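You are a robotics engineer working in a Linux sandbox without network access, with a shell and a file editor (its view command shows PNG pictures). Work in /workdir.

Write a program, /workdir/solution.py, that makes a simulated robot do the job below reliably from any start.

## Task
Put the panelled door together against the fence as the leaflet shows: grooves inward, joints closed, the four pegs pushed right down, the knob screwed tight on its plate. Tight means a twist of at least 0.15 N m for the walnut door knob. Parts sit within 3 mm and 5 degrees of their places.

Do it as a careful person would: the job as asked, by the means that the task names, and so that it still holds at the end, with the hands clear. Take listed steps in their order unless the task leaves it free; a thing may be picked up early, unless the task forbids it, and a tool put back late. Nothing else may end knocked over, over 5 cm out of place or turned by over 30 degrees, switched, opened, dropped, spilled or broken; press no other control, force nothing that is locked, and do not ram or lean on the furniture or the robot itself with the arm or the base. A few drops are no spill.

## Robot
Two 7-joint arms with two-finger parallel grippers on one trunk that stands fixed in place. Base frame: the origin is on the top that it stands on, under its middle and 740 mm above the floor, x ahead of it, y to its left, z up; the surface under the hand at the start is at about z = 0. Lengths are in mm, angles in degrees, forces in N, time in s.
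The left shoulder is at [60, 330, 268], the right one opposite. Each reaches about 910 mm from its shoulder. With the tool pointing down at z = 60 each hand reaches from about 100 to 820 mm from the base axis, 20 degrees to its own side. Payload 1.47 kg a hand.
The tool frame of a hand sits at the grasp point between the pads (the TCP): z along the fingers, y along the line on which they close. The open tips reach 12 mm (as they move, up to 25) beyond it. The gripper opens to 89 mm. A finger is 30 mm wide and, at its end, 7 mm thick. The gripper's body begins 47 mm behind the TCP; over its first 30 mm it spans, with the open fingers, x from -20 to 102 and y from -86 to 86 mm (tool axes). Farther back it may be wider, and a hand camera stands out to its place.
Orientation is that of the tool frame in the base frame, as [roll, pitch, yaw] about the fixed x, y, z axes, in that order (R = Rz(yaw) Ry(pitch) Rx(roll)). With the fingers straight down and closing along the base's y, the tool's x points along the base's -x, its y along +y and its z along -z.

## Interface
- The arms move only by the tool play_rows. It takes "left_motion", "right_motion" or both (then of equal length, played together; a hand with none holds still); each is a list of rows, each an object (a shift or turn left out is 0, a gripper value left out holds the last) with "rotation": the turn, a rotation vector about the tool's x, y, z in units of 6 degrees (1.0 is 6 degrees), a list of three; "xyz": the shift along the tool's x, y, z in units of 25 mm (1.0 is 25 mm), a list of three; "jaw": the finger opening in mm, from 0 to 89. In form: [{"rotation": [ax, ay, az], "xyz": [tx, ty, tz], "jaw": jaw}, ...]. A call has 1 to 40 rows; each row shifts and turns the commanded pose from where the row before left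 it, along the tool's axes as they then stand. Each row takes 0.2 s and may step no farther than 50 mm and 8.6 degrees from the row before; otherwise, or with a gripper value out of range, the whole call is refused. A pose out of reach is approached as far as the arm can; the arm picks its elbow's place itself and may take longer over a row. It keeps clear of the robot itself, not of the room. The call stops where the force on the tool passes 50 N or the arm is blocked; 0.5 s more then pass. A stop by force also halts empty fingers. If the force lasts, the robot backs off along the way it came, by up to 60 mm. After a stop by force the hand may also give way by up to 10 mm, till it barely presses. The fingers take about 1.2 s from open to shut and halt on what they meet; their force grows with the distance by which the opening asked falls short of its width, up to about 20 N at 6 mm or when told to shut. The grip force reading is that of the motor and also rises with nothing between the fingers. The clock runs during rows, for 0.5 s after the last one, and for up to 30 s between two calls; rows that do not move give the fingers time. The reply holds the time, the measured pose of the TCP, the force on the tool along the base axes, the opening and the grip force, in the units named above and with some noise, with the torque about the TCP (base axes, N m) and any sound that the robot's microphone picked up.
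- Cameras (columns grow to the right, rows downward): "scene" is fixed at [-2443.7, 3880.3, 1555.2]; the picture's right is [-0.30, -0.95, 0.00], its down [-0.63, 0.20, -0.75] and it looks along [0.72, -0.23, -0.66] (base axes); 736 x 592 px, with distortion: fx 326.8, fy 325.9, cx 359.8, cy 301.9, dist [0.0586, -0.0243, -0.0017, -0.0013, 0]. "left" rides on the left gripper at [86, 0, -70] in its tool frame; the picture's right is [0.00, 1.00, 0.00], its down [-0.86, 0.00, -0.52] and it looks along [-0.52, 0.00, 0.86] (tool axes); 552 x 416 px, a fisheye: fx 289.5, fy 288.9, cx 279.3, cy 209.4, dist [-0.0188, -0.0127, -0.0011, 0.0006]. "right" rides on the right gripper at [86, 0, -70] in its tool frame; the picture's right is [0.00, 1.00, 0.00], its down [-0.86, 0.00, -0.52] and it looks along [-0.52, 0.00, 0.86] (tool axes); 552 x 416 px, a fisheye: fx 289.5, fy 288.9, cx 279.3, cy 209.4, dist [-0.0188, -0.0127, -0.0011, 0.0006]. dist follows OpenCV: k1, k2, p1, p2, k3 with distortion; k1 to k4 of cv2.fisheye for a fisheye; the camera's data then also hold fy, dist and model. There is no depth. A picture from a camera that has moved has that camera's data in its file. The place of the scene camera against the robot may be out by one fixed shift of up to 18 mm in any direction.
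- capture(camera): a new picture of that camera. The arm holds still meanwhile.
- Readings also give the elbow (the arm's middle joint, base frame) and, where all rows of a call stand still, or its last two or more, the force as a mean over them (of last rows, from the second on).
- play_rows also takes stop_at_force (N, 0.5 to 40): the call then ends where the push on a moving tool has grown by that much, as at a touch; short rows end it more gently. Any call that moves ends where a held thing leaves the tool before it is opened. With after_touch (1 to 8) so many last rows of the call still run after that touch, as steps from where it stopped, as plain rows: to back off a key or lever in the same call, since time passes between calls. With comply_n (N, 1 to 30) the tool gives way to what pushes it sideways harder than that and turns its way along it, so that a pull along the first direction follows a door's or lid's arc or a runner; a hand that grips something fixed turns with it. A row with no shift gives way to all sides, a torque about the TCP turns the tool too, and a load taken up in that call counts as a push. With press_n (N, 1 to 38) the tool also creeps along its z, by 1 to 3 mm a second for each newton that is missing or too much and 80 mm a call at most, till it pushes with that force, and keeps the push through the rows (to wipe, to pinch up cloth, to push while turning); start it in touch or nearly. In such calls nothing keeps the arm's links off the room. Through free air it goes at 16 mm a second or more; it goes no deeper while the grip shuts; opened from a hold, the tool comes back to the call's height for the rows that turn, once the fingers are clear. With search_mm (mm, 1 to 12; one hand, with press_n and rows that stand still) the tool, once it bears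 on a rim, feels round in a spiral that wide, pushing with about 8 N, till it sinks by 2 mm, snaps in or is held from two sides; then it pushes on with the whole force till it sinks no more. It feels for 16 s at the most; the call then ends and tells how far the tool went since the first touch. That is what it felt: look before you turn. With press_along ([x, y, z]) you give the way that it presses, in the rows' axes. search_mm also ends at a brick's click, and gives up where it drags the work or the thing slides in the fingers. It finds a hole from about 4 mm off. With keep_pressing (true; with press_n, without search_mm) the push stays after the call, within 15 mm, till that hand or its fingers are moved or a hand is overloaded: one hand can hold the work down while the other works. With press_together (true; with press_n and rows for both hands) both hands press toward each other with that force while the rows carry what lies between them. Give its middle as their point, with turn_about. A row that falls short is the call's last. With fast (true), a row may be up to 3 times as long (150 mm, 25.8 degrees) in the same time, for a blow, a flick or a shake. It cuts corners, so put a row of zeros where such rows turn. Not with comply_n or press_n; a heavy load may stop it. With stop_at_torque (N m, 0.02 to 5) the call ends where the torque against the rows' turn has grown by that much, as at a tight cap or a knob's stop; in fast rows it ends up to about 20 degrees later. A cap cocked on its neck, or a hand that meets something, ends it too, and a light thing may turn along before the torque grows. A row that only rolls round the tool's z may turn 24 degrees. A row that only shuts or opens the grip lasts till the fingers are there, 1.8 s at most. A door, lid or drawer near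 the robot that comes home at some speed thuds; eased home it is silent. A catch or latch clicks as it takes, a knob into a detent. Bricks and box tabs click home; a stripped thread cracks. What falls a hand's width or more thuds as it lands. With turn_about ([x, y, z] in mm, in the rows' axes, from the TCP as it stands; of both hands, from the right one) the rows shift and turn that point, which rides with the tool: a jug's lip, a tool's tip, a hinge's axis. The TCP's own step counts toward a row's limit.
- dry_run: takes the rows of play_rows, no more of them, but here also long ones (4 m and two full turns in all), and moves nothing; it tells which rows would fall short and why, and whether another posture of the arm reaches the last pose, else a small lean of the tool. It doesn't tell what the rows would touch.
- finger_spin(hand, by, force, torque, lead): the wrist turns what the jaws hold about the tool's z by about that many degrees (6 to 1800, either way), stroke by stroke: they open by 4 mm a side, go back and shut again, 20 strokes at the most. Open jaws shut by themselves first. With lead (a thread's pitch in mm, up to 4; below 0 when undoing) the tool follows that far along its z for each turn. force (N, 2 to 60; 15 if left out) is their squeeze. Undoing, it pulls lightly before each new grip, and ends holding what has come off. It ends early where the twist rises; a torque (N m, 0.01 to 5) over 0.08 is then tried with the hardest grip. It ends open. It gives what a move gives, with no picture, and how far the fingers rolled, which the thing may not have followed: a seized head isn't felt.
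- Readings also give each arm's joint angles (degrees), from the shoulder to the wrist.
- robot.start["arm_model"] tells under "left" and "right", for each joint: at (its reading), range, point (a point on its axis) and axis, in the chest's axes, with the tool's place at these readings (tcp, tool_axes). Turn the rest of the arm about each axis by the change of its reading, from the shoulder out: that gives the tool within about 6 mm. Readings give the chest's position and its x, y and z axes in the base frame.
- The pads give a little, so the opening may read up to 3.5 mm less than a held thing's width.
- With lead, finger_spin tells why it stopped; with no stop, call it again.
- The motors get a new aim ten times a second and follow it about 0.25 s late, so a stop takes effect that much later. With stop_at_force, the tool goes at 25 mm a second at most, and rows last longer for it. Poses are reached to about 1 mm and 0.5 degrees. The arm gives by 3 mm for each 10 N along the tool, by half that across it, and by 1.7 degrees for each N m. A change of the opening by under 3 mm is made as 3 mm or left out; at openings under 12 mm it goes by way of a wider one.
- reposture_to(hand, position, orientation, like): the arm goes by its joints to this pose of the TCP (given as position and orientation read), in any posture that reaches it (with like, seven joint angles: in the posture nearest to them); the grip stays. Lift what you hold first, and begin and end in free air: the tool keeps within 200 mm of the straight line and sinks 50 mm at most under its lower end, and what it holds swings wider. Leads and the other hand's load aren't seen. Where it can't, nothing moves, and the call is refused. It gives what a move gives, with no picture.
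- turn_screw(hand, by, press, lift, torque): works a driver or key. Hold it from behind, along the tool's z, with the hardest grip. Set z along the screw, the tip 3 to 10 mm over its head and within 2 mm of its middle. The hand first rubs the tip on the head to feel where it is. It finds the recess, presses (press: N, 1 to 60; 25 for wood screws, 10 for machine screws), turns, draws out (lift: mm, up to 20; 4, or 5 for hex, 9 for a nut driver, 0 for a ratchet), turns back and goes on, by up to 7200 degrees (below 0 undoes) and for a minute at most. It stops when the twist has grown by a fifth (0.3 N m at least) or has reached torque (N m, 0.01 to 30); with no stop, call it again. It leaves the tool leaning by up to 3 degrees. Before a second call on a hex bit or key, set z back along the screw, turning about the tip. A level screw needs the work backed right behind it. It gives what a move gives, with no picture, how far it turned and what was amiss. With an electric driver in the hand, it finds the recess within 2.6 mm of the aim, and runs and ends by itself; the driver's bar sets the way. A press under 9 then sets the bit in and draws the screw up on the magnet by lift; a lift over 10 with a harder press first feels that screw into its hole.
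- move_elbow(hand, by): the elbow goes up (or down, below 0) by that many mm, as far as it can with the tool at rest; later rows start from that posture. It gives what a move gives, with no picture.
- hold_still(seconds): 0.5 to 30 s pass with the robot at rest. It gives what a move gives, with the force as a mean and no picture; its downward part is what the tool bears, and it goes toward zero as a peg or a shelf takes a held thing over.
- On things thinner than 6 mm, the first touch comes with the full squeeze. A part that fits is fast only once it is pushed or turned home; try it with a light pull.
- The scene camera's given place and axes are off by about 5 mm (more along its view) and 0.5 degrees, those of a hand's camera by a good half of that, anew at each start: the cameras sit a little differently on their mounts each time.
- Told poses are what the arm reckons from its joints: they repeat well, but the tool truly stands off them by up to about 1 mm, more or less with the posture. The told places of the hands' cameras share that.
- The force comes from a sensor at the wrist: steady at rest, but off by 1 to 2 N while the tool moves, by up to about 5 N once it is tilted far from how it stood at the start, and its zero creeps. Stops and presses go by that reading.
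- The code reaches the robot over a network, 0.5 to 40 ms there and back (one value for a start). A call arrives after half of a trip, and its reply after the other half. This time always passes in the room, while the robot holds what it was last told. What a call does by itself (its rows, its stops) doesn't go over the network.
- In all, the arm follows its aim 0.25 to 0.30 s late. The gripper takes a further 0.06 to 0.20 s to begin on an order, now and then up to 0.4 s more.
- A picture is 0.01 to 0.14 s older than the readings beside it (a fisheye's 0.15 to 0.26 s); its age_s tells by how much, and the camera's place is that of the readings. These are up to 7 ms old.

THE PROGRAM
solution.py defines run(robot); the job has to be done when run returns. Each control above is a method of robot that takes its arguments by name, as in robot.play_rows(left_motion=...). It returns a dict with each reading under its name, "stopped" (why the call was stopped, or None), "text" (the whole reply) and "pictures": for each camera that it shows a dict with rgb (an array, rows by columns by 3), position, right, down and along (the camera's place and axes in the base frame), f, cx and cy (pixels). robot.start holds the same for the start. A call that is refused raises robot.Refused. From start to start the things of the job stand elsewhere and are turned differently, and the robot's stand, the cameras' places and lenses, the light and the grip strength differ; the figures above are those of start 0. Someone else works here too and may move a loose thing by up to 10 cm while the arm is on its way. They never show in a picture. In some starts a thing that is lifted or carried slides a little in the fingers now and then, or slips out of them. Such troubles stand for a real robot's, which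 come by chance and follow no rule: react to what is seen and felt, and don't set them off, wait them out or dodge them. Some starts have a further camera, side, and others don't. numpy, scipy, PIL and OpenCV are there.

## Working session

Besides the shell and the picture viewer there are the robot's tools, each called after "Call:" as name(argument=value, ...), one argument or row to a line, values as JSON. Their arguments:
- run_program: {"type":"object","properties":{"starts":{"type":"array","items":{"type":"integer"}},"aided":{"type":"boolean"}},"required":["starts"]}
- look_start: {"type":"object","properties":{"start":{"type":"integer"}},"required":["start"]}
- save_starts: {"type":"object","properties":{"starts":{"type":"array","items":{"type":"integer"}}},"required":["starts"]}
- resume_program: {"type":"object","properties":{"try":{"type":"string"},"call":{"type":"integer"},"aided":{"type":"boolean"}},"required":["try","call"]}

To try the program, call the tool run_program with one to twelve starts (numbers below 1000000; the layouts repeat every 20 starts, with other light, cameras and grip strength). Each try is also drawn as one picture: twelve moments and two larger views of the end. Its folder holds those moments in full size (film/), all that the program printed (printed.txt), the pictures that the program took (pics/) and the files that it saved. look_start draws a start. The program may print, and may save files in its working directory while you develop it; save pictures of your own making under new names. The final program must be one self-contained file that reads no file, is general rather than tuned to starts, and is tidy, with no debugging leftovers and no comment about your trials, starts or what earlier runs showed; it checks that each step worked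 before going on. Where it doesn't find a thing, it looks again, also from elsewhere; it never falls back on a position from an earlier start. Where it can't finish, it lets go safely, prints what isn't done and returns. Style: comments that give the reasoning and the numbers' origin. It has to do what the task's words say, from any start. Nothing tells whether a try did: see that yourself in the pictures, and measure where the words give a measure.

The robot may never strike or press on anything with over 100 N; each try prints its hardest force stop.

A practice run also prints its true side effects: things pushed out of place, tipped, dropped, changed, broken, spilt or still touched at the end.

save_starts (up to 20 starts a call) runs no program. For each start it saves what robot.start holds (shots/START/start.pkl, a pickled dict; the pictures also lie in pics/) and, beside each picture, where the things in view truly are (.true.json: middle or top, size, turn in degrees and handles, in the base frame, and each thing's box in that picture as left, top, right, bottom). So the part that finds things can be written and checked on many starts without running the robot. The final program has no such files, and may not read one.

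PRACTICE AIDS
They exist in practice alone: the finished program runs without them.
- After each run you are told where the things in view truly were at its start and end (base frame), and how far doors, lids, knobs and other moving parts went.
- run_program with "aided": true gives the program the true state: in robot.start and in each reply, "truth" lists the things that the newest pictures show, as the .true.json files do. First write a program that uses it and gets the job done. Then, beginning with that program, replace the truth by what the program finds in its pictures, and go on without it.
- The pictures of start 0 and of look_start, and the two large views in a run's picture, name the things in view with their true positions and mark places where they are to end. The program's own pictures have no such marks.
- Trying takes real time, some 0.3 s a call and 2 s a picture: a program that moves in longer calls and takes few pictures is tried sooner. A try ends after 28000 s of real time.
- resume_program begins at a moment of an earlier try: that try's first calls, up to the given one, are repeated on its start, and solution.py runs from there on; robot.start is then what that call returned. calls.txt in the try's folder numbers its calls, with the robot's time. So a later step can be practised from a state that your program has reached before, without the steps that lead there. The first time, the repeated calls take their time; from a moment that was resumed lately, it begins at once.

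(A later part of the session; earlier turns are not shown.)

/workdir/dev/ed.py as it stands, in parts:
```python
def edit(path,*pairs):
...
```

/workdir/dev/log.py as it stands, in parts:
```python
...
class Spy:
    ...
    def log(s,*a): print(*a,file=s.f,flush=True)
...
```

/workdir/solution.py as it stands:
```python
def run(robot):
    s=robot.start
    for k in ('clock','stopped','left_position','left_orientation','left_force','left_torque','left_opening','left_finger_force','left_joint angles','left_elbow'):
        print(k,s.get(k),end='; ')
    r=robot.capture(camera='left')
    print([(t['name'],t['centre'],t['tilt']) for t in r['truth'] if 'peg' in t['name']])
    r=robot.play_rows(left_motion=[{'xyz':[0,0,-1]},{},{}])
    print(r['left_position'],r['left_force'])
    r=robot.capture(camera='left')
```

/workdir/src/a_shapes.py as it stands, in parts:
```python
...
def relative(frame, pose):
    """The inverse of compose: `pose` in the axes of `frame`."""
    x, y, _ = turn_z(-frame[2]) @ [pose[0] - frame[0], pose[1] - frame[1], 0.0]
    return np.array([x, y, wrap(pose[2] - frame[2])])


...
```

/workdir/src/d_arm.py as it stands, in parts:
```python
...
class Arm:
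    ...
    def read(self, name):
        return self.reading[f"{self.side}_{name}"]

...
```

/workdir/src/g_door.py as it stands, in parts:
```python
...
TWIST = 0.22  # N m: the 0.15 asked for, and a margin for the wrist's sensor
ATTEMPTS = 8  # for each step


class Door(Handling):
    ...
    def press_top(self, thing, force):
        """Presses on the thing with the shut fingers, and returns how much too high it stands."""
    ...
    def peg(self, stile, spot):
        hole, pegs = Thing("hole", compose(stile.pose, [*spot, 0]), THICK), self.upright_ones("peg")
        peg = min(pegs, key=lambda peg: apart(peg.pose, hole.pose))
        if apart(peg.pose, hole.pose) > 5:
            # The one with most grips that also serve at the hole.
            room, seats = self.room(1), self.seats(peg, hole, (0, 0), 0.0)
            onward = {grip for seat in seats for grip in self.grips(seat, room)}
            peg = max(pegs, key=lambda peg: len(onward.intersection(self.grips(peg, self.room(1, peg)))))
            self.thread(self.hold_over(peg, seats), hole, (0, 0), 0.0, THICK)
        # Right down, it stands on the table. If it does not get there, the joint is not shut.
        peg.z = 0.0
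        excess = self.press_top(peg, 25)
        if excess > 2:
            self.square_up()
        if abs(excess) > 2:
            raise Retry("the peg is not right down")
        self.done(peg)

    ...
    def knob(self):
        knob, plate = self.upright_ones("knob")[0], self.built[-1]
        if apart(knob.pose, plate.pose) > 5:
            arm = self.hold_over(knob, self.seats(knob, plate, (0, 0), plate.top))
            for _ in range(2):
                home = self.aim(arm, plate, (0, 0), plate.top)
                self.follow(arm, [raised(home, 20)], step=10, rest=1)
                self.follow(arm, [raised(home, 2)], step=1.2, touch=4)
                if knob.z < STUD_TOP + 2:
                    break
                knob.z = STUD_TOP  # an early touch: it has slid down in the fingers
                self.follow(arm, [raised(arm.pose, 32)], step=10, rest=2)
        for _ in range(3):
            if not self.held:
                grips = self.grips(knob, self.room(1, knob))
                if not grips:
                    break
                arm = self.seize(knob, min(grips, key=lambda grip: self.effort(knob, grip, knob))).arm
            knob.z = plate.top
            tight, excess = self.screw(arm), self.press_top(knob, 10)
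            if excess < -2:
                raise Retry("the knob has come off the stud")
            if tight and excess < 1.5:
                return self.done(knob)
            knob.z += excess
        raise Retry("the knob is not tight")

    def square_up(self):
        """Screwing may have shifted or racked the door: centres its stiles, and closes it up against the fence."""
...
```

```bash
cd /workdir && cat src/d_arm.py src/f_handling.py
```

```text
# --------------------------------------------------------------------------
# Moving
# --------------------------------------------------------------------------

# From the arm model: the wrist lies 247 mm behind the TCP and 76 mm off the tool's
# axis, and the elbow's range puts it 148 to 640 mm from the shoulder. Past a roll of
# 138 degrees the controller swings the elbow far out, toward the walls.
UPPER_ARM, FOREARM, HAND_LENGTH, WRIST_OFFSET = 297.7, 351.2, 247.0, 76.0
WRIST_RANGE, ROLL_RANGE = (156.0, 632.0), 128.0
# The wall may be 265 mm beside a shoulder, and the elbow's housing takes 135 of them.
ELBOW_OUT = 95.0
OTHER_SHOULDER = 165.0  # nearer than this, the wrist comes up against the other arm


class Arm:
    def __init__(self, robot, side):
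        self.robot, self.side, self.reading = robot, side, robot.start
        model = robot.start["arm_model"][side]
        self.shoulder = np.add(model["point"][1], robot.start["chest position"])
        self.handed = np.sign(model["axis"][0][2])  # the left arm's joints count the other way
        self.camera_error = np.zeros(6)
        self.jaw = OPEN
        self.pose = np.zeros(6)
        self.pose = self.goal = self.measured()
        roll = self.handed * self.read("joint angles")[6]
        self.pose[3] += 360 * round((self.roll(self.pose) - roll) / 360)

    def read(self, name):
        return self.reading[f"{self.side}_{name}"]

    def measured(self):
        axes = Rotation.from_euler("xyz", self.read("orientation"), degrees=True).as_matrix()
        lean = math.degrees(math.atan2(math.hypot(*axes[:2, 2]), -axes[2, 2]))
        tilt = lean * unit(np.array([axes[1, 2], -axes[0, 2]]))
        flat = Rotation.from_rotvec([*-tilt, 0.0], degrees=True).as_matrix() @ axes
        yaw = math.degrees(math.atan2(-flat[1, 0], -flat[0, 0]))
        return np.array([*self.read("position"), self.pose[3] + wrap(yaw - self.pose[3]), *tilt @ turn_z(yaw)[:2, :2]])

    def bearing(self, pose):
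        return math.degrees(math.atan2(pose[1] - self.shoulder[1], pose[0] - self.shoulder[0]))

    def roll(self, pose):
        """The last joint's angle: 0 with the camera on the side away from the shoulder."""
        return self.bearing(pose) + 180 - pose[3]

    def unwound(self, pose):
        """The same pose with its yaw counted so that the last joint is within its range."""
        pose = np.array(pose, float)
        pose[3] += 360 * round(self.roll(pose) / 360)
        return pose

    def reaches(self, pose, slack=0.0):
        """Whether the arm gets there with its elbow straight up, and not out behind it."""
        if apart(pose, self.shoulder * [1, -1, 1]) < OTHER_SHOULDER - 5 * slack:
            return False
        back = -hand_axes(pose)[:, 2]
        wrist = pose[:3] + HAND_LENGTH * back - self.shoulder
        outward = unit(wrist * [1, 1, 0])
        wrist -= WRIST_OFFSET * unit(outward - back * (outward @ back))
        span = np.linalg.norm(wrist)
        if not WRIST_RANGE[0] - slack < span < WRIST_RANGE[1] + slack or abs(self.roll(pose)) > ROLL_RANGE + slack:
            return False
        bend = math.acos((UPPER_ARM ** 2 + span ** 2 - FOREARM ** 2) / (2 * UPPER_ARM * span))
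        ahead = UPPER_ARM * math.sin(math.atan2(wrist @ outward, wrist[2]) - bend)
        return min(ahead, 0) * outward[1] * np.sign(self.shoulder[1]) < ELBOW_OUT + slack

    def straighten(self):
        """The elbow drifts sideways as the arm swings round. At its highest it is back in line."""
        elbow = np.subtract(self.read("elbow"), self.shoulder)
        if abs(elbow @ turn_z(self.bearing(self.pose))[:, 1]) > 75:
            self.reading = self.robot.move_elbow(hand=self.side, by=60)

    def play(self, rows, **options):
        self.reading = self.robot.play_rows(**{f"{self.side}_motion": rows}, **options)
        return self.reading["stopped"]

    def move(self, *goals, step=45.0, jaw=None, touch=None, rest=0):
        """Goes through the goals in straight lines. Returns why it stopped short, or None."""
        poses, self.goal = [self.pose], goals[-1]
        for goal in goals:
            change = goal - poses[-1]
            count = math.ceil(max(np.linalg.norm(change[:3]) / step,
                                  (abs(change[3]) + np.linalg.norm(change[4:])) / 8.4) - 1e-6)
            if count and len(poses) > 1:
                poses.append(poses[-1])  # a still row, lest the lagging arm cut the corner
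            poses += list(np.linspace(poses[-1], goal, count + 1)[1:])
        poses += [poses[-1]] * max(rest, len(poses) == 1)
        self.jaw = self.jaw if jaw is None else jaw
        while len(poses) > 1:
            # One call takes 40 rows, and no more of a swing than the elbow stays in line for.
            batch, rows = poses[:41], []
            for a, b in zip(batch, batch[1:]):
                axes = hand_axes(a)
                turn = Rotation.from_matrix(axes.T @ hand_axes(b)).as_rotvec(degrees=True)
                rows.append({"xyz": ((b - a)[:3] @ axes / 25).tolist(), "rotation": (turn / 6).tolist()})
                if abs(self.bearing(b) - self.bearing(batch[0])) > 35 and len(rows) < len(poses) - 5:
                    break
            if jaw is not None:
                rows[0]["jaw"] = float(jaw)
            stopped = self.play(rows, **({"stop_at_force": float(touch)} if touch else {}))
            poses = poses[len(rows):]
            self.pose = self.measured() if stopped else poses[0].copy()
            if stopped:
                return stopped
            if step > 30:
                self.straighten()
        if np.linalg.norm(self.read("force")) < 3:
            if np.linalg.norm((self.measured() - self.pose)[:3]) > 6:
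                self.pose = self.measured()
                return "the arm falls short"
            # Rows add up from the commanded pose, which is never told. In free air the
            # reading shows it, give or take the 0.5 mm by which single moves miss.
            self.pose += (self.measured() - self.pose) * [0.6, 0.6, 0.6, 0.3, 0.3, 0.3]
        return None

    def set_jaw(self, opening):
        """Opens or shuts, waits for the fingers and returns the opening reached."""
        self.jaw = opening
        self.play([{"jaw": float(opening)}])
        return self.read("opening")

    def look(self):
        picture = self.robot.capture(camera=self.side)["pictures"][self.side]
        return View(picture, self.camera_error, self.measured(), self.read("opening"))


# --------------------------------------------------------------------------
# Handling: picking up, laying down, dragging and pushing
# --------------------------------------------------------------------------

# How a kind is held: the width between the pads, the height of the fingertips over
# its foot, and how far off its middle it may be taken without tipping in the fingers.
Hold = namedtuple("Hold", "width tips offsets")
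HOLDS = {"hinge stile": Hold(36, 3, (0, 25, -25, 50, -50)), "knob stile": Hold(36, 3, (0, 25, -25, 50, -50)),
         "end rail": Hold(36, 3, (0, 18, -18, 35, -35)), "narrow rail": Hold(26, 3, (0, 18, -18, 35, -35)),
         "panel": Hold(55, 2.5, (0, 18, -18, 35, -35)), "knob": Hold(28, 10, (0,)),
         "plate": Hold(26, 0.7, (0,)), "plate (tipped)": Hold(26, 1.5, (0,)), "peg": Hold(8, 24, (0,)),
         "peg (lying)": Hold(8, 1.5, (0, 10, -10, 20, -20)), "peg (crosswise)": Hold(38, 1.5, range(-14, 15, 2)),
         "knob (lying)": Hold(28, 5, (7,)), "knob (upturned)": Hold(28, 2, (0,))}
# A fallen thing is taken at `offset` with a `lean`, turned by `angle`, and stood with its point
# `foot` on the table. The hand may lean 55 degrees one way and 35 the other before its
# wrist or its camera comes down. A lying knob rests on its two rims, 69 degrees from upright.
Righting = namedtuple("Righting", "offset lean angle foot result")
RIGHTING = {"peg (lying)": Righting(1, 55, 90, (-19, 0, 4), "peg"),
            "knob (lying)": Righting(1.5, 40, 69, (-11, 0, 8.5), "knob"),
            "knob (upturned)": Righting(-11, 55, 90, (-14, 0, 8), "knob (lying)")}
# The hand is `offset` along the thing, turned by `turn` against it, and leans by `lean`
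# about the line on which it closes.
Grip = namedtuple("Grip", "arm offset turn lean", defaults=[0])
CLEARANCE = 10.0  # the fingers come down this much wider than the thing
LIFT = 32.0  # over the highest loose thing, the knob stile's stud


def grip_pose(thing, grip, hold=None):
    hold = hold or HOLDS[thing.kind]
    flat = compose(thing.pose, [grip.offset, 0, grip.turn])
    return grip.arm.unwound(tips_at(flat, thing.z + hold.tips, hold.width, (0, grip.lean)))


def hovering(pose, opening):
    return raised(pose, max(HOVER + tip_depth(opening) - pose[2], 25))


class Handling(Bench):
    def serves(self, grip, thing, room):
        pose, width = grip_pose(thing, grip), HOLDS[thing.kind].width
        return (self.promising(grip.arm, pose) and grip.arm.reaches(hovering(pose, width))
                and room.passes(hand_points(width + CLEARANCE), [pose]))

    def grips(self, thing, room, leans=(0,)):
        turns = range(0, 360, 30 if thing.round else 180)
        choices = itertools.product(self.arms, HOLDS[thing.kind].offsets, turns, leans)
        return [grip for grip in itertools.starmap(Grip, choices) if self.serves(grip, thing, room)]

    def spots(self, thing, room, near, keep_off, yaws=(0, 180, 90, 270, 45, 135, 225, 315)):
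        """Free places for the thing, the least way from the poses `near` first."""
        places = lattice(np.arange(-330, 61, 30), np.arange(-570, 571, 30), [0])
        places = [compose(self.fence, place) for place in places]
        places = [place for place in places if all(apart(place, arm.shoulder) > 280 for arm in self.arms)]
        places.sort(key=lambda place: sum(apart(place, pose) for pose in near))
        for place, yaw in itertools.product(places, yaws):
            spot = thing.at(place + [0, 0, yaw])
            if room.takes(spot) and not (keep_off and keep_off.heights(spot.to_base(spot.underside), 12).any()):
                yield spot

    def plan(self, thing, goals, keep_off=None):
        """The next move toward one of the goals: (grip, where to), or None if no grip is
        to be had. Without goals, any place will do that is off the area `keep_off`."""
        for margin, spacing in ((5, 22), (1, 22), (1, 12)):
            room = self.room(margin, thing)
            # The knob is too tall for its foot to be dragged; near a shoulder a leaning hand takes it.
            leans = (0, 12, -12, 24, -24) if thing.kind == "knob" else (0,)
            here = self.grips(thing, room, leans)
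            there = {goal: self.grips(goal, room) for goal in goals}
            direct = [(grip, goal) for grip in here for goal in goals if grip in there[goal]]
            if direct:
                return min(direct, key=lambda way: self.effort(thing, *way))
            onward = {grip for grips in there.values() for grip in grips}
            if here and (onward or not goals) and (margin == 1 or not goals):
                near = [thing.pose] + [goal.pose for goal in goals[:1]]
                for spot in self.spots(thing, self.room(spacing, thing), near, keep_off):
                    grips = self.grips(spot, room, leans)
                    common = [grip for grip in here if grip in grips]
                    if common and (not goals or onward.intersection(grips)):
                        return min(((grip, spot) for grip in common), key=lambda way: self.effort(thing, *way))
        return None

    def effort(self, thing, grip, goal):
        """Prefers a grip at the middle, the arm already at work, and little turning."""
        rolls = [abs(grip.arm.roll(grip_pose(each, grip))) for each in (thing, goal)]
        turning = abs(grip_pose(thing, grip)[3] - grip_pose(goal, grip)[3])
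        change = grip.arm is not self.working
        return 4 * abs(grip.offset) + 4 * abs(grip.lean) + 60 * change + 0.5 * max(rolls) + 0.3 * turning

    def fetch(self, thing, goals, keep_off=None):
        """Gets the thing into a hand that can take it to one of the goals, by way of the
        table where one grip does not serve for both ends. Returns (grip, goal)."""
        for _ in range(5):
            way = self.plan(thing, goals, keep_off)
            if way is None:
                self.drag(thing)
                continue
            grip, goal = self.take(thing, way[0]), way[1]
            if goal in goals or not goals:
                return grip, goal
            self.lay(thing, grip, goal)
        raise Retry(f"cannot get hold of the {thing.kind}")

    def bring(self, thing, goals, keep_off=None):
        self.lay(thing, *self.fetch(thing, goals, keep_off))

    def seize(self, thing, grip, hold=None, wider=CLEARANCE):
        """Comes down round the thing from above it and shuts."""
        arm, hold = grip.arm, hold or HOLDS[thing.kind]
        pose = grip_pose(thing, grip, hold)
        above = hovering(pose, hold.width)
        if np.abs(above - arm.pose).max() > 4 or arm.jaw != hold.width + wider:
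            self.travel(arm, above, hold.width + wider)
        if arm.move(raised(pose, 25), pose, step=5, touch=8):
            raise Retry(f"the fingers came down on something at the {thing.kind}")
        arm.set_jaw(0)
        self.check_hold(arm, thing, hold)
        # The pads centre the thing and turn it with them; only its lengthwise place is its own.
        along = relative(arm.measured()[[0, 1, 3]], thing.pose)[0]
        missed = along - relative(pose[[0, 1, 3]], thing.pose)[0]
        thing.pose, self.held = compose(arm.pose[[0, 1, 3]], [along, 0, -grip.turn]), thing
        return grip if thing.round else grip._replace(offset=grip.offset - missed * math.cos(math.radians(grip.turn)))

    def check_hold(self, arm, thing, hold=None):
        width = (hold or HOLDS[thing.kind]).width
        if not width - 4.5 < arm.read("opening") < width + 2:  # the pads give by up to 3.5 mm
            raise Retry(f"the {thing.kind} is not in the fingers")

    def take(self, thing, grip):
        arm, hold = grip.arm, HOLDS[thing.kind]
        self.travel(arm, hovering(grip_pose(thing, grip), hold.width), hold.width + CLEARANCE)
        self.locate(arm, thing)
        grip = self.carrying = self.seize(thing, grip)
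        self.follow(arm, [raised(arm.pose, LIFT)], step=16)
        self.check_hold(arm, thing)
        return grip

    def lay(self, thing, grip, goal):
        arm, pose = grip.arm, grip_pose(goal, grip)
        self.travel(arm, raised(pose, LIFT))
        self.check_hold(arm, thing)
        self.follow(arm, [raised(pose, -0.3)], step=5, touch=10)
        if arm.measured()[2] > pose[2] + 10:
            raise Retry(f"something is in the way of the {thing.kind}")
        thing.z = goal.z
        self.release(arm)
        self.locate(arm, thing)

    def release(self, arm, wider=CLEARANCE):
        """Opens a little and goes straight up."""
        self.held = self.carrying = None
        opening = arm.set_jaw(min(arm.read("opening") + 1.5 + wider, OPEN))
        self.follow(arm, [hovering(arm.pose, opening)], step=25, rest=2)

    def let_go(self):
        """Leaves the working hand empty and over the table. What it carries is laid on the
        nearest free spot, or else lowered till it touches: it is never dropped."""
        arm, thing, grip = self.working, self.held, self.carrying
        if grip and arm.set_jaw(0) > 3:
            with contextlib.suppress(Retry):
                self.check_hold(arm, thing)
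                room = self.room(1, thing)
                for spot in self.spots(thing, self.room(22, thing), [thing.pose], Thing("site", self.fence)):
                    if self.serves(grip, spot, room):
                        return self.lay(thing, grip, spot)
            with contextlib.suppress(Retry):
                if self.held and arm.set_jaw(0) > 3:
                    self.follow(arm, [raised(arm.pose, -thing.z)], step=4, touch=5)
        if self.held and thing.z > 1:
            self.loose.remove(thing)  # where it has got to remains to be seen
        if self.held or arm.pose[2] < HOVER + tip_depth(0) - 5:
            self.release(arm, 6)

    @staticmethod
    def pressing(arm, flat, z, roll):
        """The pose that puts the tips of the shut fingers on a point, leaning them toward
        the shoulder as far as the reach demands; None if 35 degrees are not enough."""
        bearing = arm.bearing(flat)
        for lean in range(0, 36, 5):
            pose = hand_pose([*flat[:2], bearing + 180 - roll], z, lean * turn_z(roll - 180)[:2, 1])
            tips = lattice([-15, 15], [-7, 7], [tip_depth(0)]) @ hand_axes(pose).T
            pose[:3] -= tips[tips[:, 2] < tips[:, 2].min() + 0.1].mean(0)
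            if arm.reaches(pose, -6) and arm.reaches(raised(pose, LIFT), -6):
                return pose
        return None

    def drag(self, thing):
        """Draws a thing that cannot be gripped where it lies (too near a shoulder or a
        neighbour) into the open, with the shut fingers pressing on its top."""
        tight, wide, points = self.room(0, thing), self.room(6, thing), hand_points(0)
        top = thing.z + max(solid.high[2] for solid in thing.solids[:2])
        spot = compose(thing.pose, [22 * (thing.kind == "knob stile"), 0, 0])  # beside the stud
        for length, heading in itertools.product(range(20, 200, 15), range(0, 360, 15)):
            shift = turn_z(heading)[:, 0] * length
            if not all(tight.takes(thing.at(thing.pose + shift * s)) for s in spaced(8 / length, 1, 5 / length)):
                continue
            if not all(self.grips(thing.at(thing.pose + shift * s), wide) for s in (1, 1 - 10 / length)):
                continue
            for arm, roll in itertools.product(sorted(self.arms, key=lambda a: apart(a.shoulder, spot)), (90, -90, 0)):
                start = self.pressing(arm, spot, top, roll)
                if start is None:
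                    continue
                # The hand takes its lean on the way in from where it can still stand upright.
                out = compose([*arm.shoulder[:2], arm.bearing(start)], [max(apart(start, arm.shoulder), 250), 0, 0])
                upright = hand_pose([*out[:2], start[3]], HOVER + tip_depth(0))
                path = between([start, start + [*shift, 0, 0, 0]])
                if all(map(arm.reaches, path)) and tight.passes(points, [upright, *path]):
                    return self.drag_along(arm, thing, upright, start, shift)
        raise Retry(f"the {thing.kind} is hemmed in")

    def drag_along(self, arm, thing, upright, start, shift):
        above, before = raised(start, LIFT), thing.pose.copy()
        self.travel(arm, upright, 0)
        self.follow(arm, [above], rest=2)
        if thing.kind == thing.part:
            self.measure(arm, thing)
            start = start + [*(thing.pose - before)[:2], 0, 0, 0, 0]
        # 2.5 mm past the touch, the arm's give makes about 8 N.
        if arm.move(raised(start, -2.5), step=4, touch=20):
            raise Retry(f"the fingers came down on something at the {thing.kind}")
        arm.move(arm.pose + [*shift, 0, 0, 0], step=8, touch=20)
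        thing.pose[:2] += (arm.pose - start)[:2]
        self.follow(arm, [raised(arm.pose, LIFT), upright], rest=2)
        self.locate(arm, thing)

    def sweep(self, board):
        """Pushes a board off what it has fallen on, by the clearest way into the open. The fingers
        pass 2 mm over the flat boards, so they lose touch with it as soon as it lies flat too."""
        wide, tight, ways = self.room(10, board), self.room(3, board), []
        lengths, outline = np.arange(30, 300, 10), board.to_base(board.underside)
        for side in (90, 270, 0, 180):
            shifted = outline + lengths[:, None, None] * turn_z(board.pose[2] + side)[:, 0]
            blocked = np.minimum(wide.heights[cells_at(shifted)] / THICK, 10).mean(1)
            costs = np.cumsum(10 + 50 * blocked) + 3000 * blocked + (side % 180 == 0)  # above all, a free end
            ways += [(cost, side, length) for cost, length in zip(costs, lengths)]
        for (_, side, length), arm, turn in itertools.product(sorted(ways), self.by_turn(), (0, 180)):
            # The fingers' edges push, wide apart on a side. They come down 20 mm short, as its place is rough.
            spread, back = (60, board.underside[:, 1].max()) if side % 180 else (8, board.underside[:, 0].max())
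            start, end = (arm.unwound(hand_pose(compose(board.pose + [0, 0, side], [s - back - 15, 0, turn]),
                                                THICK + 2 + tip_depth(spread))) for s in (-20, length))
            if (all(self.promising(arm, raised(pose, by)) for pose in (start, end) for by in (0, 45))
                    and tight.passes(hand_points(spread), between([start, end]))):
                self.travel(arm, hovering(start, spread), spread)
                if not arm.move(start, step=5, touch=6):
                    arm.move(end, step=5, touch=10)
                return self.follow(arm, [raised(arm.pose, 45)], rest=2)
        raise Retry(f"no hand can push the {board.kind} down")

    def righting_places(self, thing, way):
        """An arm, a spot to take the thing from and one to stand it on. Both are in line with the arm, and
        the thing points away from it: then the wrist alone does the turning. Nearer than 425 mm, the
        wrist would come up against the arm's base as it leans back."""
        wide, room = self.room(30, thing), self.room(5, thing)
        points = np.vstack([hand_points(HOLDS[thing.kind].width + CLEARANCE), WRIST])
        for spot in self.spots(thing, wide, [thing.pose], Thing("site", self.fence), yaws=[0]):
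            for arm, nearer in itertools.product(self.by_turn(), (0, 50, 100, 150)):
                spot.pose[2] = arm.bearing(spot.pose) + 180
                stand = thing.at(compose(spot.pose, [nearer, 0, 0]))
                poses = [grip_pose(at, Grip(arm, way.offset, 0, lean))
                         for at, lean in ((spot, 0), (spot, way.lean), (stand, way.lean - way.angle))]
                if (apart(spot.pose, arm.shoulder) > 425 and wide.takes(stand)
                        and all(self.promising(arm, pose) for pose in poses) and room.passes(points, poses)):
                    return arm, spot, stand
        raise Retry(f"no room to stand the {thing.part} up")

    def stand_up(self, thing):
        if thing.kind == "peg (lying)" and not self.grips(thing, self.room(1, thing)):
            thing.become("peg (crosswise)", 90)  # along a wall, it can only be taken by its ends
            self.bring(thing, [], Thing("site", self.fence))
            thing.become("peg (lying)", -90)
        way, hold = RIGHTING[thing.kind], HOLDS[thing.kind]._replace(tips=0.4)
        arm, spot, stand = self.righting_places(thing, way)
        self.bring(thing, [spot])
        if abs(wrap(thing.pose[2] - spot.pose[2])) > 20:
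            raise Retry(f"the {thing.part} has rolled")
        grip = Grip(arm, way.offset, 0, way.lean)
        self.travel(arm, hovering(grip_pose(thing, grip._replace(lean=0), hold), hold.width), hold.width + CLEARANCE)
        self.follow(arm, [hovering(grip_pose(thing, grip, hold), hold.width)], rest=2)
        self.seize(thing, grip, hold)
        foot = (thing.to_base(way.foot) - arm.pose[:3]) @ hand_axes(arm.pose)
        end = arm.pose - [0, 0, 0, 0, 0, way.angle]
        end[:3] = stand.origin - hand_axes(end) @ foot
        self.follow(arm, [raised(arm.pose, 45), raised(end, 30), raised(end, 10)], step=16, rest=2)
        self.check_hold(arm, thing)
        self.follow(arm, [raised(end, -3)], step=1.2, touch=3)
        self.release(arm)
        thing.pose, thing.z = stand.pose, 0.0
        thing.become(way.result)
        self.follow(arm, [hand_pose(arm.pose[[0, 1, 3]], 100)], rest=2)

    def upright_ones(self, kind):
        """The loose things of a kind that stand. Fallen ones are stood up first: at once
        if they can be gripped, otherwise when their neighbours have gone."""
        for thing in self.loose_ones(kind):
            while thing.kind != kind and (self.grips(thing, self.room(1, thing))
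                                          or all(other.kind != kind for other in self.loose)):
                self.stand_up(thing)
        return [thing for thing in self.loose if thing.kind == kind]

    def push(self, contact, distance, force, spread):
        """Pushes from the point `contact` ([x, y, heading]) on for `distance` mm, or till the force
        is reached, and returns how far it got. The edges of the fingers, `spread` apart, are upright
        and keep the thing square; where there is no room for that, the back of a finger does it."""
        for turn, opening, depth in ((180, spread, 15), (0, spread, 15), (90, 0, 9), (270, 0, 9)):
            start, end = (hand_pose(compose(contact, [s - depth, 0, turn]), 3 + tip_depth(opening))
                          for s in (-5, distance))
            for arm in self.by_turn():
                start, end = arm.unwound(start), arm.unwound(end)
                if arm.reaches(start) and arm.reaches(end) and self.clear_of_tall(opening, end):
                    self.travel(arm, hovering(start, opening), opening)
                    if arm.move(start, step=5, touch=8):
                        raise Retry("the fingers came down on something")
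                    arm.move(end, step=1.5, touch=force, rest=2)
                    short = relative(contact, end)[0] - relative(contact, arm.measured())[0]
                    self.follow(arm, [start, hovering(start, opening)], step=25, rest=2)
                    return distance - short
        raise Retry("no hand can push there")

    def clear_of_tall(self, opening, pose):
        leaflet = [thing for thing in self.things if thing.kind == "leaflet"]
        return Room(self.clutter, leaflet, 2).passes(hand_points(opening), [pose])
```

```bash
cd /workdir && ls runs/050_start147; cat runs/050_start147/printed.txt | head -30; tail -n 130 runs/050_start147/calls.txt | cut -c1-170 | grep -n -i -E "capture|stop" | tail -60
```

```text
calls.txt
film
film.png
pics
printed.txt
solution.py
Looking again: the door does not lie square against the fence.
The door is together.
8:457 1021.2 s capture
10:459 1023.3 s capture
20:469 1046.7 s capture
22:471 1048.8 s capture
32:481 1071.9 s capture
34:483 1074.0 s capture
44:493 1097.2 s capture
46:495 1099.3 s capture
60:509 1134.2 s capture
63:512 1137.8 s capture
65:514 1140.9 s capture
68:517 1144.7 s capture
71:520 1148.7 s capture
74:523 1153.9 s capture
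76:525 1157.7 s capture
78:527 1163.7 s capture
80:529 1165.3 s capture
90:539 1188.9 s capture
92:541 1191.1 s capture
102:551 1214.6 s capture
104:553 1216.6 s capture
114:563 1239.8 s capture
116:565 1241.5 s capture
126:575 1264.7 s capture
128:577 1266.7 s capture
```

```bash
cd /workdir && awk '$1>=440' runs/050_start147/calls.txt | cut -c1-220 | head -170; ls runs/050_start147/pics | tail -30; cat dev/m5.py; cat dev/where.py
```

```text
440 981.5 s capture
441 984.4 s play_rows
442 986.4 s play_rows
443 989.2 s play_rows
444 993.4 s play_rows
445 996.0 s play_rows
446 998.0 s play_rows
447 999.8 s play_rows
448 1001.8 s play_rows
449 1004.4 s play_rows
450 1006.6 s play_rows
451 1008.3 s play_rows
452 1012.0 s play_rows
453 1014.6 s play_rows
454 1017.3 s play_rows
455 1019.1 s play_rows
456 1021.2 s play_rows
457 1021.2 s capture
458 1023.3 s play_rows
459 1023.3 s capture
460 1027.1 s play_rows
461 1029.7 s play_rows
462 1031.9 s play_rows
463 1033.7 s play_rows
464 1037.7 s play_rows
465 1040.3 s play_rows
466 1042.9 s play_rows
467 1044.6 s play_rows
468 1046.7 s play_rows
469 1046.7 s capture
470 1048.7 s play_rows
471 1048.8 s capture
472 1052.6 s play_rows
473 1055.1 s play_rows
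474 1057.1 s play_rows
475 1058.9 s play_rows
476 1062.9 s play_rows
477 1065.5 s play_rows
478 1068.1 s play_rows
479 1069.9 s play_rows
480 1071.9 s play_rows
481 1071.9 s capture
482 1074.0 s play_rows
483 1074.0 s capture
484 1077.8 s play_rows
485 1080.4 s play_rows
486 1082.3 s play_rows
487 1084.1 s play_rows
488 1088.2 s play_rows
489 1090.7 s play_rows
490 1093.3 s play_rows
491 1095.1 s play_rows
492 1097.2 s play_rows
493 1097.2 s capture
494 1099.3 s play_rows
495 1099.3 s capture
496 1103.2 s play_rows
497 1104.5 s move_elbow
498 1107.1 s play_rows
499 1109.3 s play_rows
500 1111.0 s play_rows
501 1115.1 s play_rows
502 1117.7 s play_rows
503 1120.2 s play_rows
504 1122.0 s play_rows
505 1125.8 s play_rows
506 1129.8 s play_rows
507 1131.8 s play_rows
508 1134.2 s play_rows
509 1134.2 s capture
510 1136.0 s play_rows
511 1137.8 s play_rows
512 1137.8 s capture
513 1140.8 s play_rows
514 1140.9 s capture
515 1142.9 s play_rows
516 1144.6 s play_rows
517 1144.7 s capture
518 1147.7 s play_rows
519 1148.7 s move_elbow
520 1148.7 s capture
521 1151.3 s play_rows
522 1153.9 s play_rows
523 1153.9 s capture
524 1157.7 s play_rows
525 1157.7 s capture
526 1163.7 s play_rows
527 1163.7 s capture
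528 1165.3 s play_rows
529 1165.3 s capture
530 1169.2 s play_rows
531 1171.7 s play_rows
532 1173.7 s play_rows
533 1175.5 s play_rows
534 1179.5 s play_rows
535 1182.1 s play_rows
536 1185.0 s play_rows
537 1186.8 s play_rows
538 1188.9 s play_rows
539 1188.9 s capture
540 1191.0 s play_rows
541 1191.1 s capture
542 1195.0 s play_rows
543 1197.5 s play_rows
544 1199.7 s play_rows
545 1201.5 s play_rows
546 1205.5 s play_rows
547 1208.1 s play_rows
548 1210.7 s play_rows
549 1212.5 s play_rows
550 1214.5 s play_rows
551 1214.6 s capture
552 1216.6 s play_rows
553 1216.6 s capture
554 1220.5 s play_rows
555 1223.0 s play_rows
556 1225.0 s play_rows
557 1226.8 s play_rows
558 1230.8 s play_rows
559 1233.4 s play_rows
560 1236.0 s play_rows
561 1237.8 s play_rows
562 1239.8 s play_rows
563 1239.8 s capture
564 1241.5 s play_rows
565 1241.5 s capture
566 1245.3 s play_rows
567 1247.9 s play_rows
568 1249.8 s play_rows
569 1251.6 s play_rows
570 1255.7 s play_rows
571 1258.2 s play_rows
572 1260.8 s play_rows
573 1262.6 s play_rows
574 1264.7 s play_rows
575 1264.7 s capture
576 1266.7 s play_rows
577 1266.7 s capture
578 1269.1 s play_rows
579 1271.7 s play_rows
570_right.json
570_right.png
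573_right.json
573_right.png
576_right.json
576_right.png
579_left.json
579_left.png
581_left.json
581_left.png
583_left.json
583_left.png
585_left.json
585_left.png
595_left.json
595_left.png
598_left.json
598_left.png
608_left.json
608_left.png
610_left.json
610_left.png
620_left.json
620_left.png
622_left.json
622_left.png
633_left.json
633_left.png
635_left.json
635_left.png

def run(robot):
    import traceback
    spy=Spy(robot); t0=time.time()
    dev_trace(Door,spy,['fit','bring','take','lay','seize','drag','measure','slide','push','survey','find_groove','inspect','peg','plate','knob','square_up','thread','enter','glide','let_go','identify','press_top','screw','sweep','stand_up','look_down','find_fallen'])
    step=Door.step
    def logged(self):
        step(self); dev_state(self,len(self.built))
    Door.step=logged
    clear=Door.clear_hand
    def cleared(self):
        e=sys.exc_info()[1]; spy.log('RETRY',e,'>'.join(x.name for x in traceback.extract_tb(e.__traceback__) if x.name not in('g','logged'))); print('  at call',spy.n,'step',len(self.built)); clear(self); dev_state(self,f'r{spy.n}')
    Door.clear_hand=cleared
    job=dev_load(Door,spy,STATE) if STATE else Door(spy)
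    if STATE:
        first=[1]; survey=job.survey
        job.survey=lambda:(first.pop() and None) if first and not RESURVEY else survey()
        job.calibrate=lambda v:None; job.get_up=lambda:None
    for a in job.arms: a.camera_error[:]=0
    views=job.overview(np.zeros(3)); low=[t for t in job.things if t.kind not in('leaflet','peg','plate')]
    refine(views,low,job.things,SURVEY_REACHES,[a.camera_error for a in job.arms])
    Door.calibrate(job,Survey(views)); print([a.camera_error.round(2) for a in job.arms],job.fence)
    globals()['Door']=lambda r:job
    try: real_run(spy)
    except Exception: print(traceback.format_exc()[-700:])
    spy.save(); print('real',round(time.time()-t0))

RESURVEY=True
# where.py run [from to]: list pictures with camera position
import sys,glob,json,os
run=sys.argv[1]; lo,hi=(int(sys.argv[2]),int(sys.argv[3])) if len(sys.argv)>2 else (0,99999)
fs=sorted(glob.glob(run+'/pics/*.json'),key=lambda f:int(os.path.basename(f).split('_')[0]))
print('; '.join(f"{os.path.basename(f)[:-5]} {[round(v) for v in json.load(open(f))['position']]}" for f in fs if lo<=int(os.path.basename(f).split('_')[0])<=hi))
```

```bash
cd /workdir && tail -n 12 runs/050_start147/calls.txt; python3 dev/where.py runs/050_start147 470 700; cat dev/sheet.py; cat dev/mk.py; cat dev/m1.py
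```

```text
568 1249.8 s play_rows
569 1251.6 s play_rows
570 1255.7 s play_rows
571 1258.2 s play_rows
572 1260.8 s play_rows
573 1262.6 s play_rows
574 1264.7 s play_rows
575 1264.7 s capture
576 1266.7 s play_rows
577 1266.7 s capture
578 1269.1 s play_rows
579 1271.7 s play_rows
470_right [472, -525, 145]; 476_right [398, -114, 166]; 491_right [507, -161, 165]; 493_right [438, -159, 164]; 511_left [507, -160, 166]; 513_left [440, -157, 165]; 523_left [509, -161, 165]; 525_left [440, -161, 166]; 536_left [508, -160, 166]; 538_left [440, -160, 165]; 548_left [509, -160, 165]; 550_left [442, -160, 165]; 565_right [486, -168, 389]; 568_right [523, -585, 390]; 570_right [461, -513, 389]; 573_right [528, -160, 390]; 576_right [385, -384, 389]; 579_left [529, 129, 390]; 581_left [444, 100, 390]; 583_left [507, -161, 165]; 585_left [441, -161, 164]; 595_left [508, -161, 165]; 598_left [441, -161, 165]; 608_left [508, -162, 166]; 610_left [440, -160, 165]; 620_left [508, -160, 165]; 622_left [441, -159, 164]; 633_left [508, -160, 164]; 635_left [441, -160, 165]
# sheet.py run cols scale name1 name2 ...
import sys,cv2,numpy as np
run,cols,sc=sys.argv[1],int(sys.argv[2]),float(sys.argv[3])
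ims=[]
for n in sys.argv[4:]:
    im=cv2.imread(f'{run}/pics/{n}.png'); im=cv2.resize(im,None,fx=sc,fy=sc,interpolation=cv2.INTER_CUBIC if sc>1 else cv2.INTER_AREA)
    cv2.putText(im,n,(5,18),0,0.6,(0,255,255),2); ims.append(im)
while len(ims)%cols: ims.append(ims[0]*0)
cv2.imwrite('/workdir/v/a.png',np.vstack([np.hstack(ims[i:i+cols]) for i in range(0,len(ims),cols)]))
# usage: mk.py [dev_main.py [state.pkl]]
import sys,glob,zlib,base64
s=''.join(open(f).read() for f in sorted(glob.glob('/workdir/src/*.py')))
if len(sys.argv)>1:
    st=base64.b64encode(zlib.compress(open(sys.argv[2],'rb').read())).decode() if len(sys.argv)>2 else ''
    s+='\n'+open('/workdir/dev/log.py').read()+open('/workdir/dev/harness.py').read()+f'STATE={st!r}\n'+open(sys.argv[1]).read()
open('/workdir/solution.py','w').write(s.rstrip('\n')+'\n')
compile(s,'solution.py','exec')

def run(robot):
    import traceback
    spy=Spy(robot); t0=time.time()
    dev_trace(Door,spy,['fit','bring','take','lay','seize','drag','measure','slide','push','survey','find_groove','inspect','peg','plate','knob','square_up','thread','enter','glide','let_go','identify','press_top','screw','sweep','stand_up','look_down','find_fallen'])
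    step=Door.step
    def logged(self):
        step(self); dev_state(self,len(self.built))
    Door.step=logged
    clear=Door.clear_hand
    def cleared(self):
        e=sys.exc_info()[1]; spy.log('RETRY',e,'>'.join(x.name for x in traceback.extract_tb(e.__traceback__) if x.name not in('g','logged'))); print('  at call',spy.n,'step',len(self.built)); clear(self); dev_state(self,f'r{spy.n}')
    Door.clear_hand=cleared
    job=dev_load(Door,spy,STATE) if STATE else Door(spy)
    if STATE:
        first=[1]; survey=job.survey
        job.survey=lambda:(first.pop() and None) if first and not RESURVEY else survey()
        job.calibrate=lambda v:None; job.get_up=lambda:None
    globals()['Door']=lambda r:job
    try: real_run(spy)
    except Exception: print(traceback.format_exc()[-700:])
    spy.save(); print('real',round(time.time()-t0))
```

View /workdir/runs/050_start147/film.png

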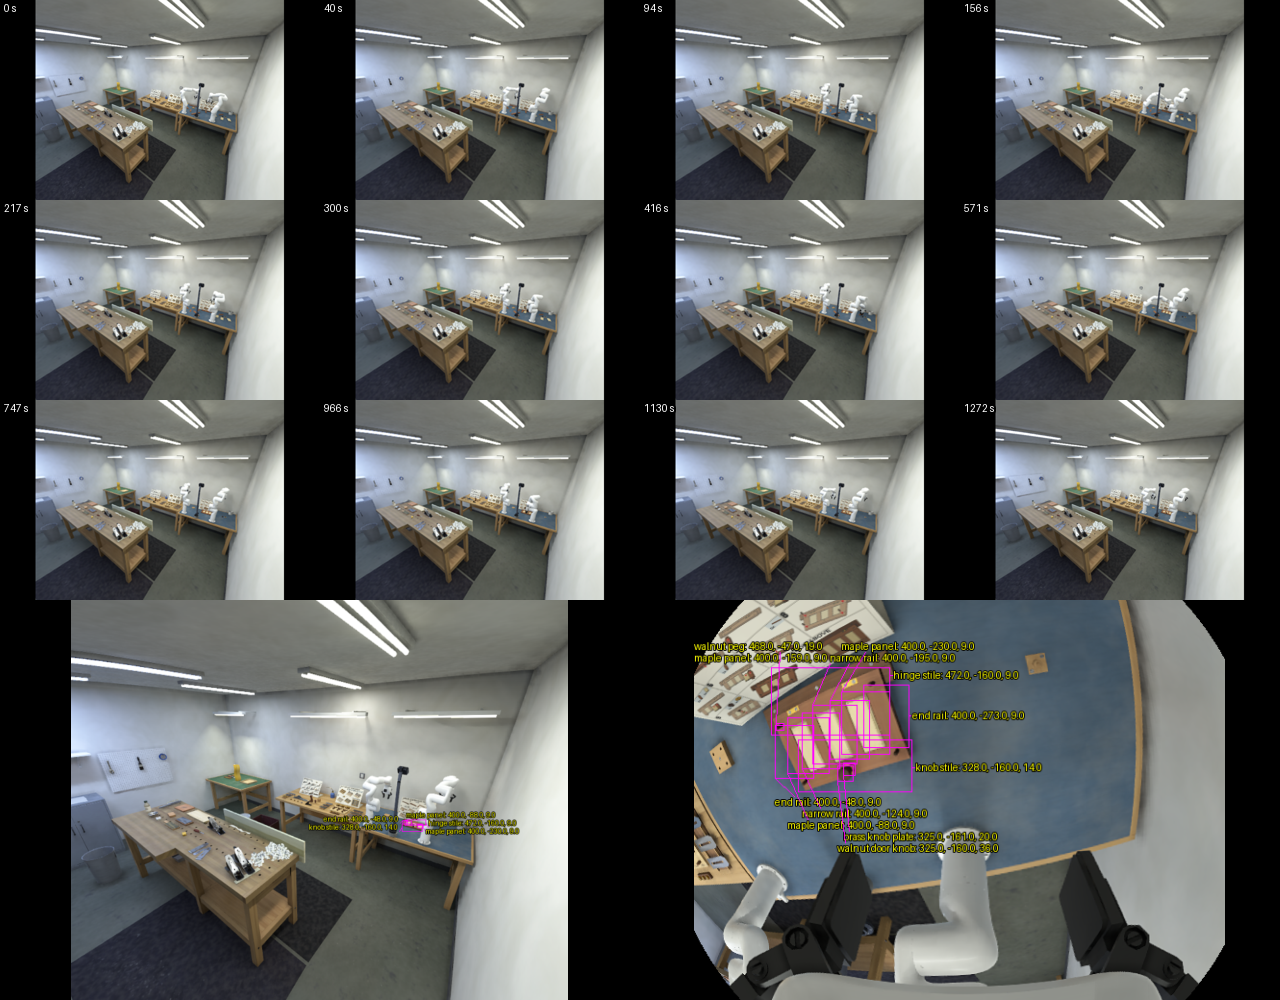

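```bash
cd /workdir && python3 - <<'E'
import sys; sys.path.insert(0,'dev'); from ed import edit
edit('g_door.py',
'''ATTEMPTS = 8  # for each step
''','''# A peg or the knob is felt by a press aimed 6 mm below where its top should be. A stretched arm
# reads up to 3 mm low under that load, so only a reading near the full depth means that it is gone.
PRESS, TOO_LOW, TOO_HIGH = 25.0, -4.5, 2.0
ATTEMPTS = 8  # for each step
''',
'''        excess = self.press_top(peg, 25)
        if excess > 2:
            self.square_up()
        if abs(excess) > 2:
''','''        excess = self.press_top(peg, PRESS)
        if excess > TOO_HIGH:
            self.square_up()
        if not TOO_LOW < excess < TOO_HIGH:
''',
'''self.press_top(knob, 10)
            if excess < -2:
''','''self.press_top(knob, PRESS)
            if excess < TOO_LOW:
''',
'''if tight and excess < 1.5:''','''if tight and excess < TOO_HIGH:''')
E
awk 'length>120' src/*.py; cat dev/log.py; cat dev/harness.py; cat dev/lg.sh
```

```text
import pickle, time
np.set_printoptions(precision=2,suppress=True,linewidth=200)
class Spy:
    """wraps the robot: logs every call and keeps pictures"""
    def __init__(s,robot,start=None):
        s._r=robot; s.Refused=robot.Refused; s.start=start or robot.start; s.pics=[]; s.n=0; s.last=dict(robot.start); s.f=open('log.txt','w'); s.tag=''; s.truth=None
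    def log(s,*a): print(*a,file=s.f,flush=True)
    def __getattr__(s,name):
        fn=getattr(s._r,name)
        def call(**k):
            r=fn(**k); s.n+=1
            if r.get('truth'): s.truth=r['truth']
            if name=='capture':
                h=k['camera']; p=dict(r['pictures'][h]); p.update(hand=h,n=s.n,tag=s.tag,truth=r.get('truth'),reading={a:b for a,b in s.last.items() if a.startswith(h)})
                s.pics.append(p); s.log(f"#{s.n} capture {h} -> pic {len(s.pics)-1}")
            elif name!='dry_run':
                s.last=r; h=k.get('hand') or ('left' if 'left_motion' in k else 'right')
                o={a:b for a,b in k.items() if 'motion' not in a and a not in('hand','like','position','orientation')}
                extra={a:b for a,b in r.items() if not a.startswith(('left','right','chest','head')) and a not in('text','clock','stopped','truth','pictures')}
                g=lambda n:r[h+'_'+n]
                s.log(f"#{s.n} {name[:4]} {h[0]} {o or ''} t{r['clock']} p{g('position')} o{g('orientation')} F{g('force')} T{g('torque')} w{g('opening')} g{g('finger_force')} J{[int(x) for x in g('joint angles')]} e{[int(x) for x in g('elbow')]} {(r['stopped'] or '')[:150]} {extra or ''}")
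            return r
        return call
    def save(s): pickle.dump(s.pics,open('pics.pkl','wb'))
def dev_state(job,name):
    d={k:v for k,v in job.__dict__.items() if k not in('robot','arms','right','left','working','held','failed','carrying','survey','calibrate','get_up')}
    pk=lambda t:(t.kind,t.pose,t.z)
    d['fixed']={k:pk(t) for k,t in job.fixed.items()}; d['built']=[pk(t) for t in job.built]; d['loose']=[pk(t) for t in job.loose]
    d['arms']=[{k:v for k,v in a.__dict__.items() if k not in('robot','reading')} for a in job.arms]; d['working']=job.working and job.working.side
    pickle.dump(d,open(f'state_{name}.pkl','wb')); job.robot.log('=== state',name,'after call',job.robot.n)
def dev_load(cls,spy,blob_):
    import zlib,base64
    d=pickle.loads(zlib.decompress(base64.b64decode(blob_))); job=cls.__new__(cls); job.robot=spy; arms=[]
    for a in d.pop('arms'):
        arm=Arm.__new__(Arm); arm.__dict__.update(a); arm.robot=spy; arm.reading=spy.start; arms.append(arm)
    job.failed=[]; job.carrying=None; job.table=d['clutter']==0; job.__dict__.update(d); job.arms=job.right,job.left=tuple(arms); job.held=None
    job.working={'right':arms[0],'left':arms[1],None:None}[d['working']]
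    job.fixed={k:Thing(*t) for k,t in d['fixed'].items()}; job.built=[Thing(*t) for t in d['built']]; job.loose=[Thing(*t) for t in d['loose']]
    if 'right_position' not in spy.start:
        r=spy.play_rows(right_motion=[{}])
        for a in arms: a.reading=r
    for a in arms:
        if np.abs(a.measured()-a.pose)[:3].max()>5: a.pose=a.unwound(a.measured()); a.jaw=a.read('opening')
        a.goal=a.pose
    job.table=job.table*(GRID[...,0]>66)
    for t in job.loose:
        if t.kind=='end rail' and apart(t.pose,job.fence)<160: t.groove_known=True
    job.working=min(arms,key=lambda a:a.pose[2])
    return job
def dev_trace(cls,spy,names):
    for n in names:
        def wrapit(f,n=n):
            def g(self,*a,**k):
                show=lambda x:(f'{x.kind}{x.pose.round(1)}'+(f'z{x.z:.0f}' if abs(x.z)>.5 else '') if isinstance(x,Thing) else x.side if isinstance(x,Arm) else f'G({x.arm.side},{x.offset:.1f},{x.turn})' if isinstance(x,Grip) else '..' if isinstance(x,(list,View,Hold,Survey)) else str(x))
                spy.log('>',n,*map(show,a))
                r=f(self,*a,**k)
                if n=='measure': spy.log('<',show(a[1]))
                if n=='inspect': spy.log('  off',a[0],np.array(r))
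                if n=='look_down': spy.log('<',show(r))
                if n=='find_fallen': spy.log('  built',len(self.built),*map(show,self.loose))
                return r
            return g
        if hasattr(cls,n): setattr(cls,n,wrapit(getattr(cls,n)))
import sys
real_run=run
RESURVEY=False
def bare_arm(spy,side):
    a=Arm.__new__(Arm); a.robot=spy; a.side=side; a.reading=spy.start; a.shoulder=np.array([60,330 if side=='left' else -330,268.]); a.camera_error=np.zeros(6); a.jaw=0; a.pose=np.zeros(6); a.pose=a.unwound(a.measured()); return a
# lg.sh run from to : compact log between two call numbers
awk -v a=$2 -v b=$3 '/^#/{n=substr($1,2)+0} n>=a&&n<=b' runs/$1/log.txt | sed -e "s/{'stop_at_force': /{F/" -e 's/ o\[\([^,]*\), \([^,]*\), \([^]]*\)\]/ y\3/' -e 's/ T\[[^]]*\]//' -e 's/ J\[[^]]*\]//' -e 's/ play / /' -e 's/capture /cap /' -e 's/, /,/g' -e 's/  */ /g' ${4:+-e} ${4:+'s/ e\[[^]]*\]//'} | grep -v '^> measure' | cut -c1-${W:-150}
```

```bash
cd /workdir && python3 - <<'E'
s=open('dev/m1.py').read()
s=s.replace("    step=Door.step\n","""    ex=Door.examine
    def examined(self,*a):
        r=ex(self,*a)
        if len(self.built)>8: spy.log('  SQ',self.working.side,'fence',self.fence,*[relative(self.fence,self.built[n].pose)-PLACES[n][1] for n in (0,1,7,8)])
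        return r
    Door.examine=examined
    pt=Door.press_top
    def pressed(self,t,f):
        r=pt(self,t,f); spy.log('  EXCESS',t.kind,round(r,1)); return r
    Door.press_top=pressed
    step=Door.step
""",1)
open('dev/m6.py','w').write(s)
E
python3 dev/mk.py dev/m6.py
```

```text
(no output)
```

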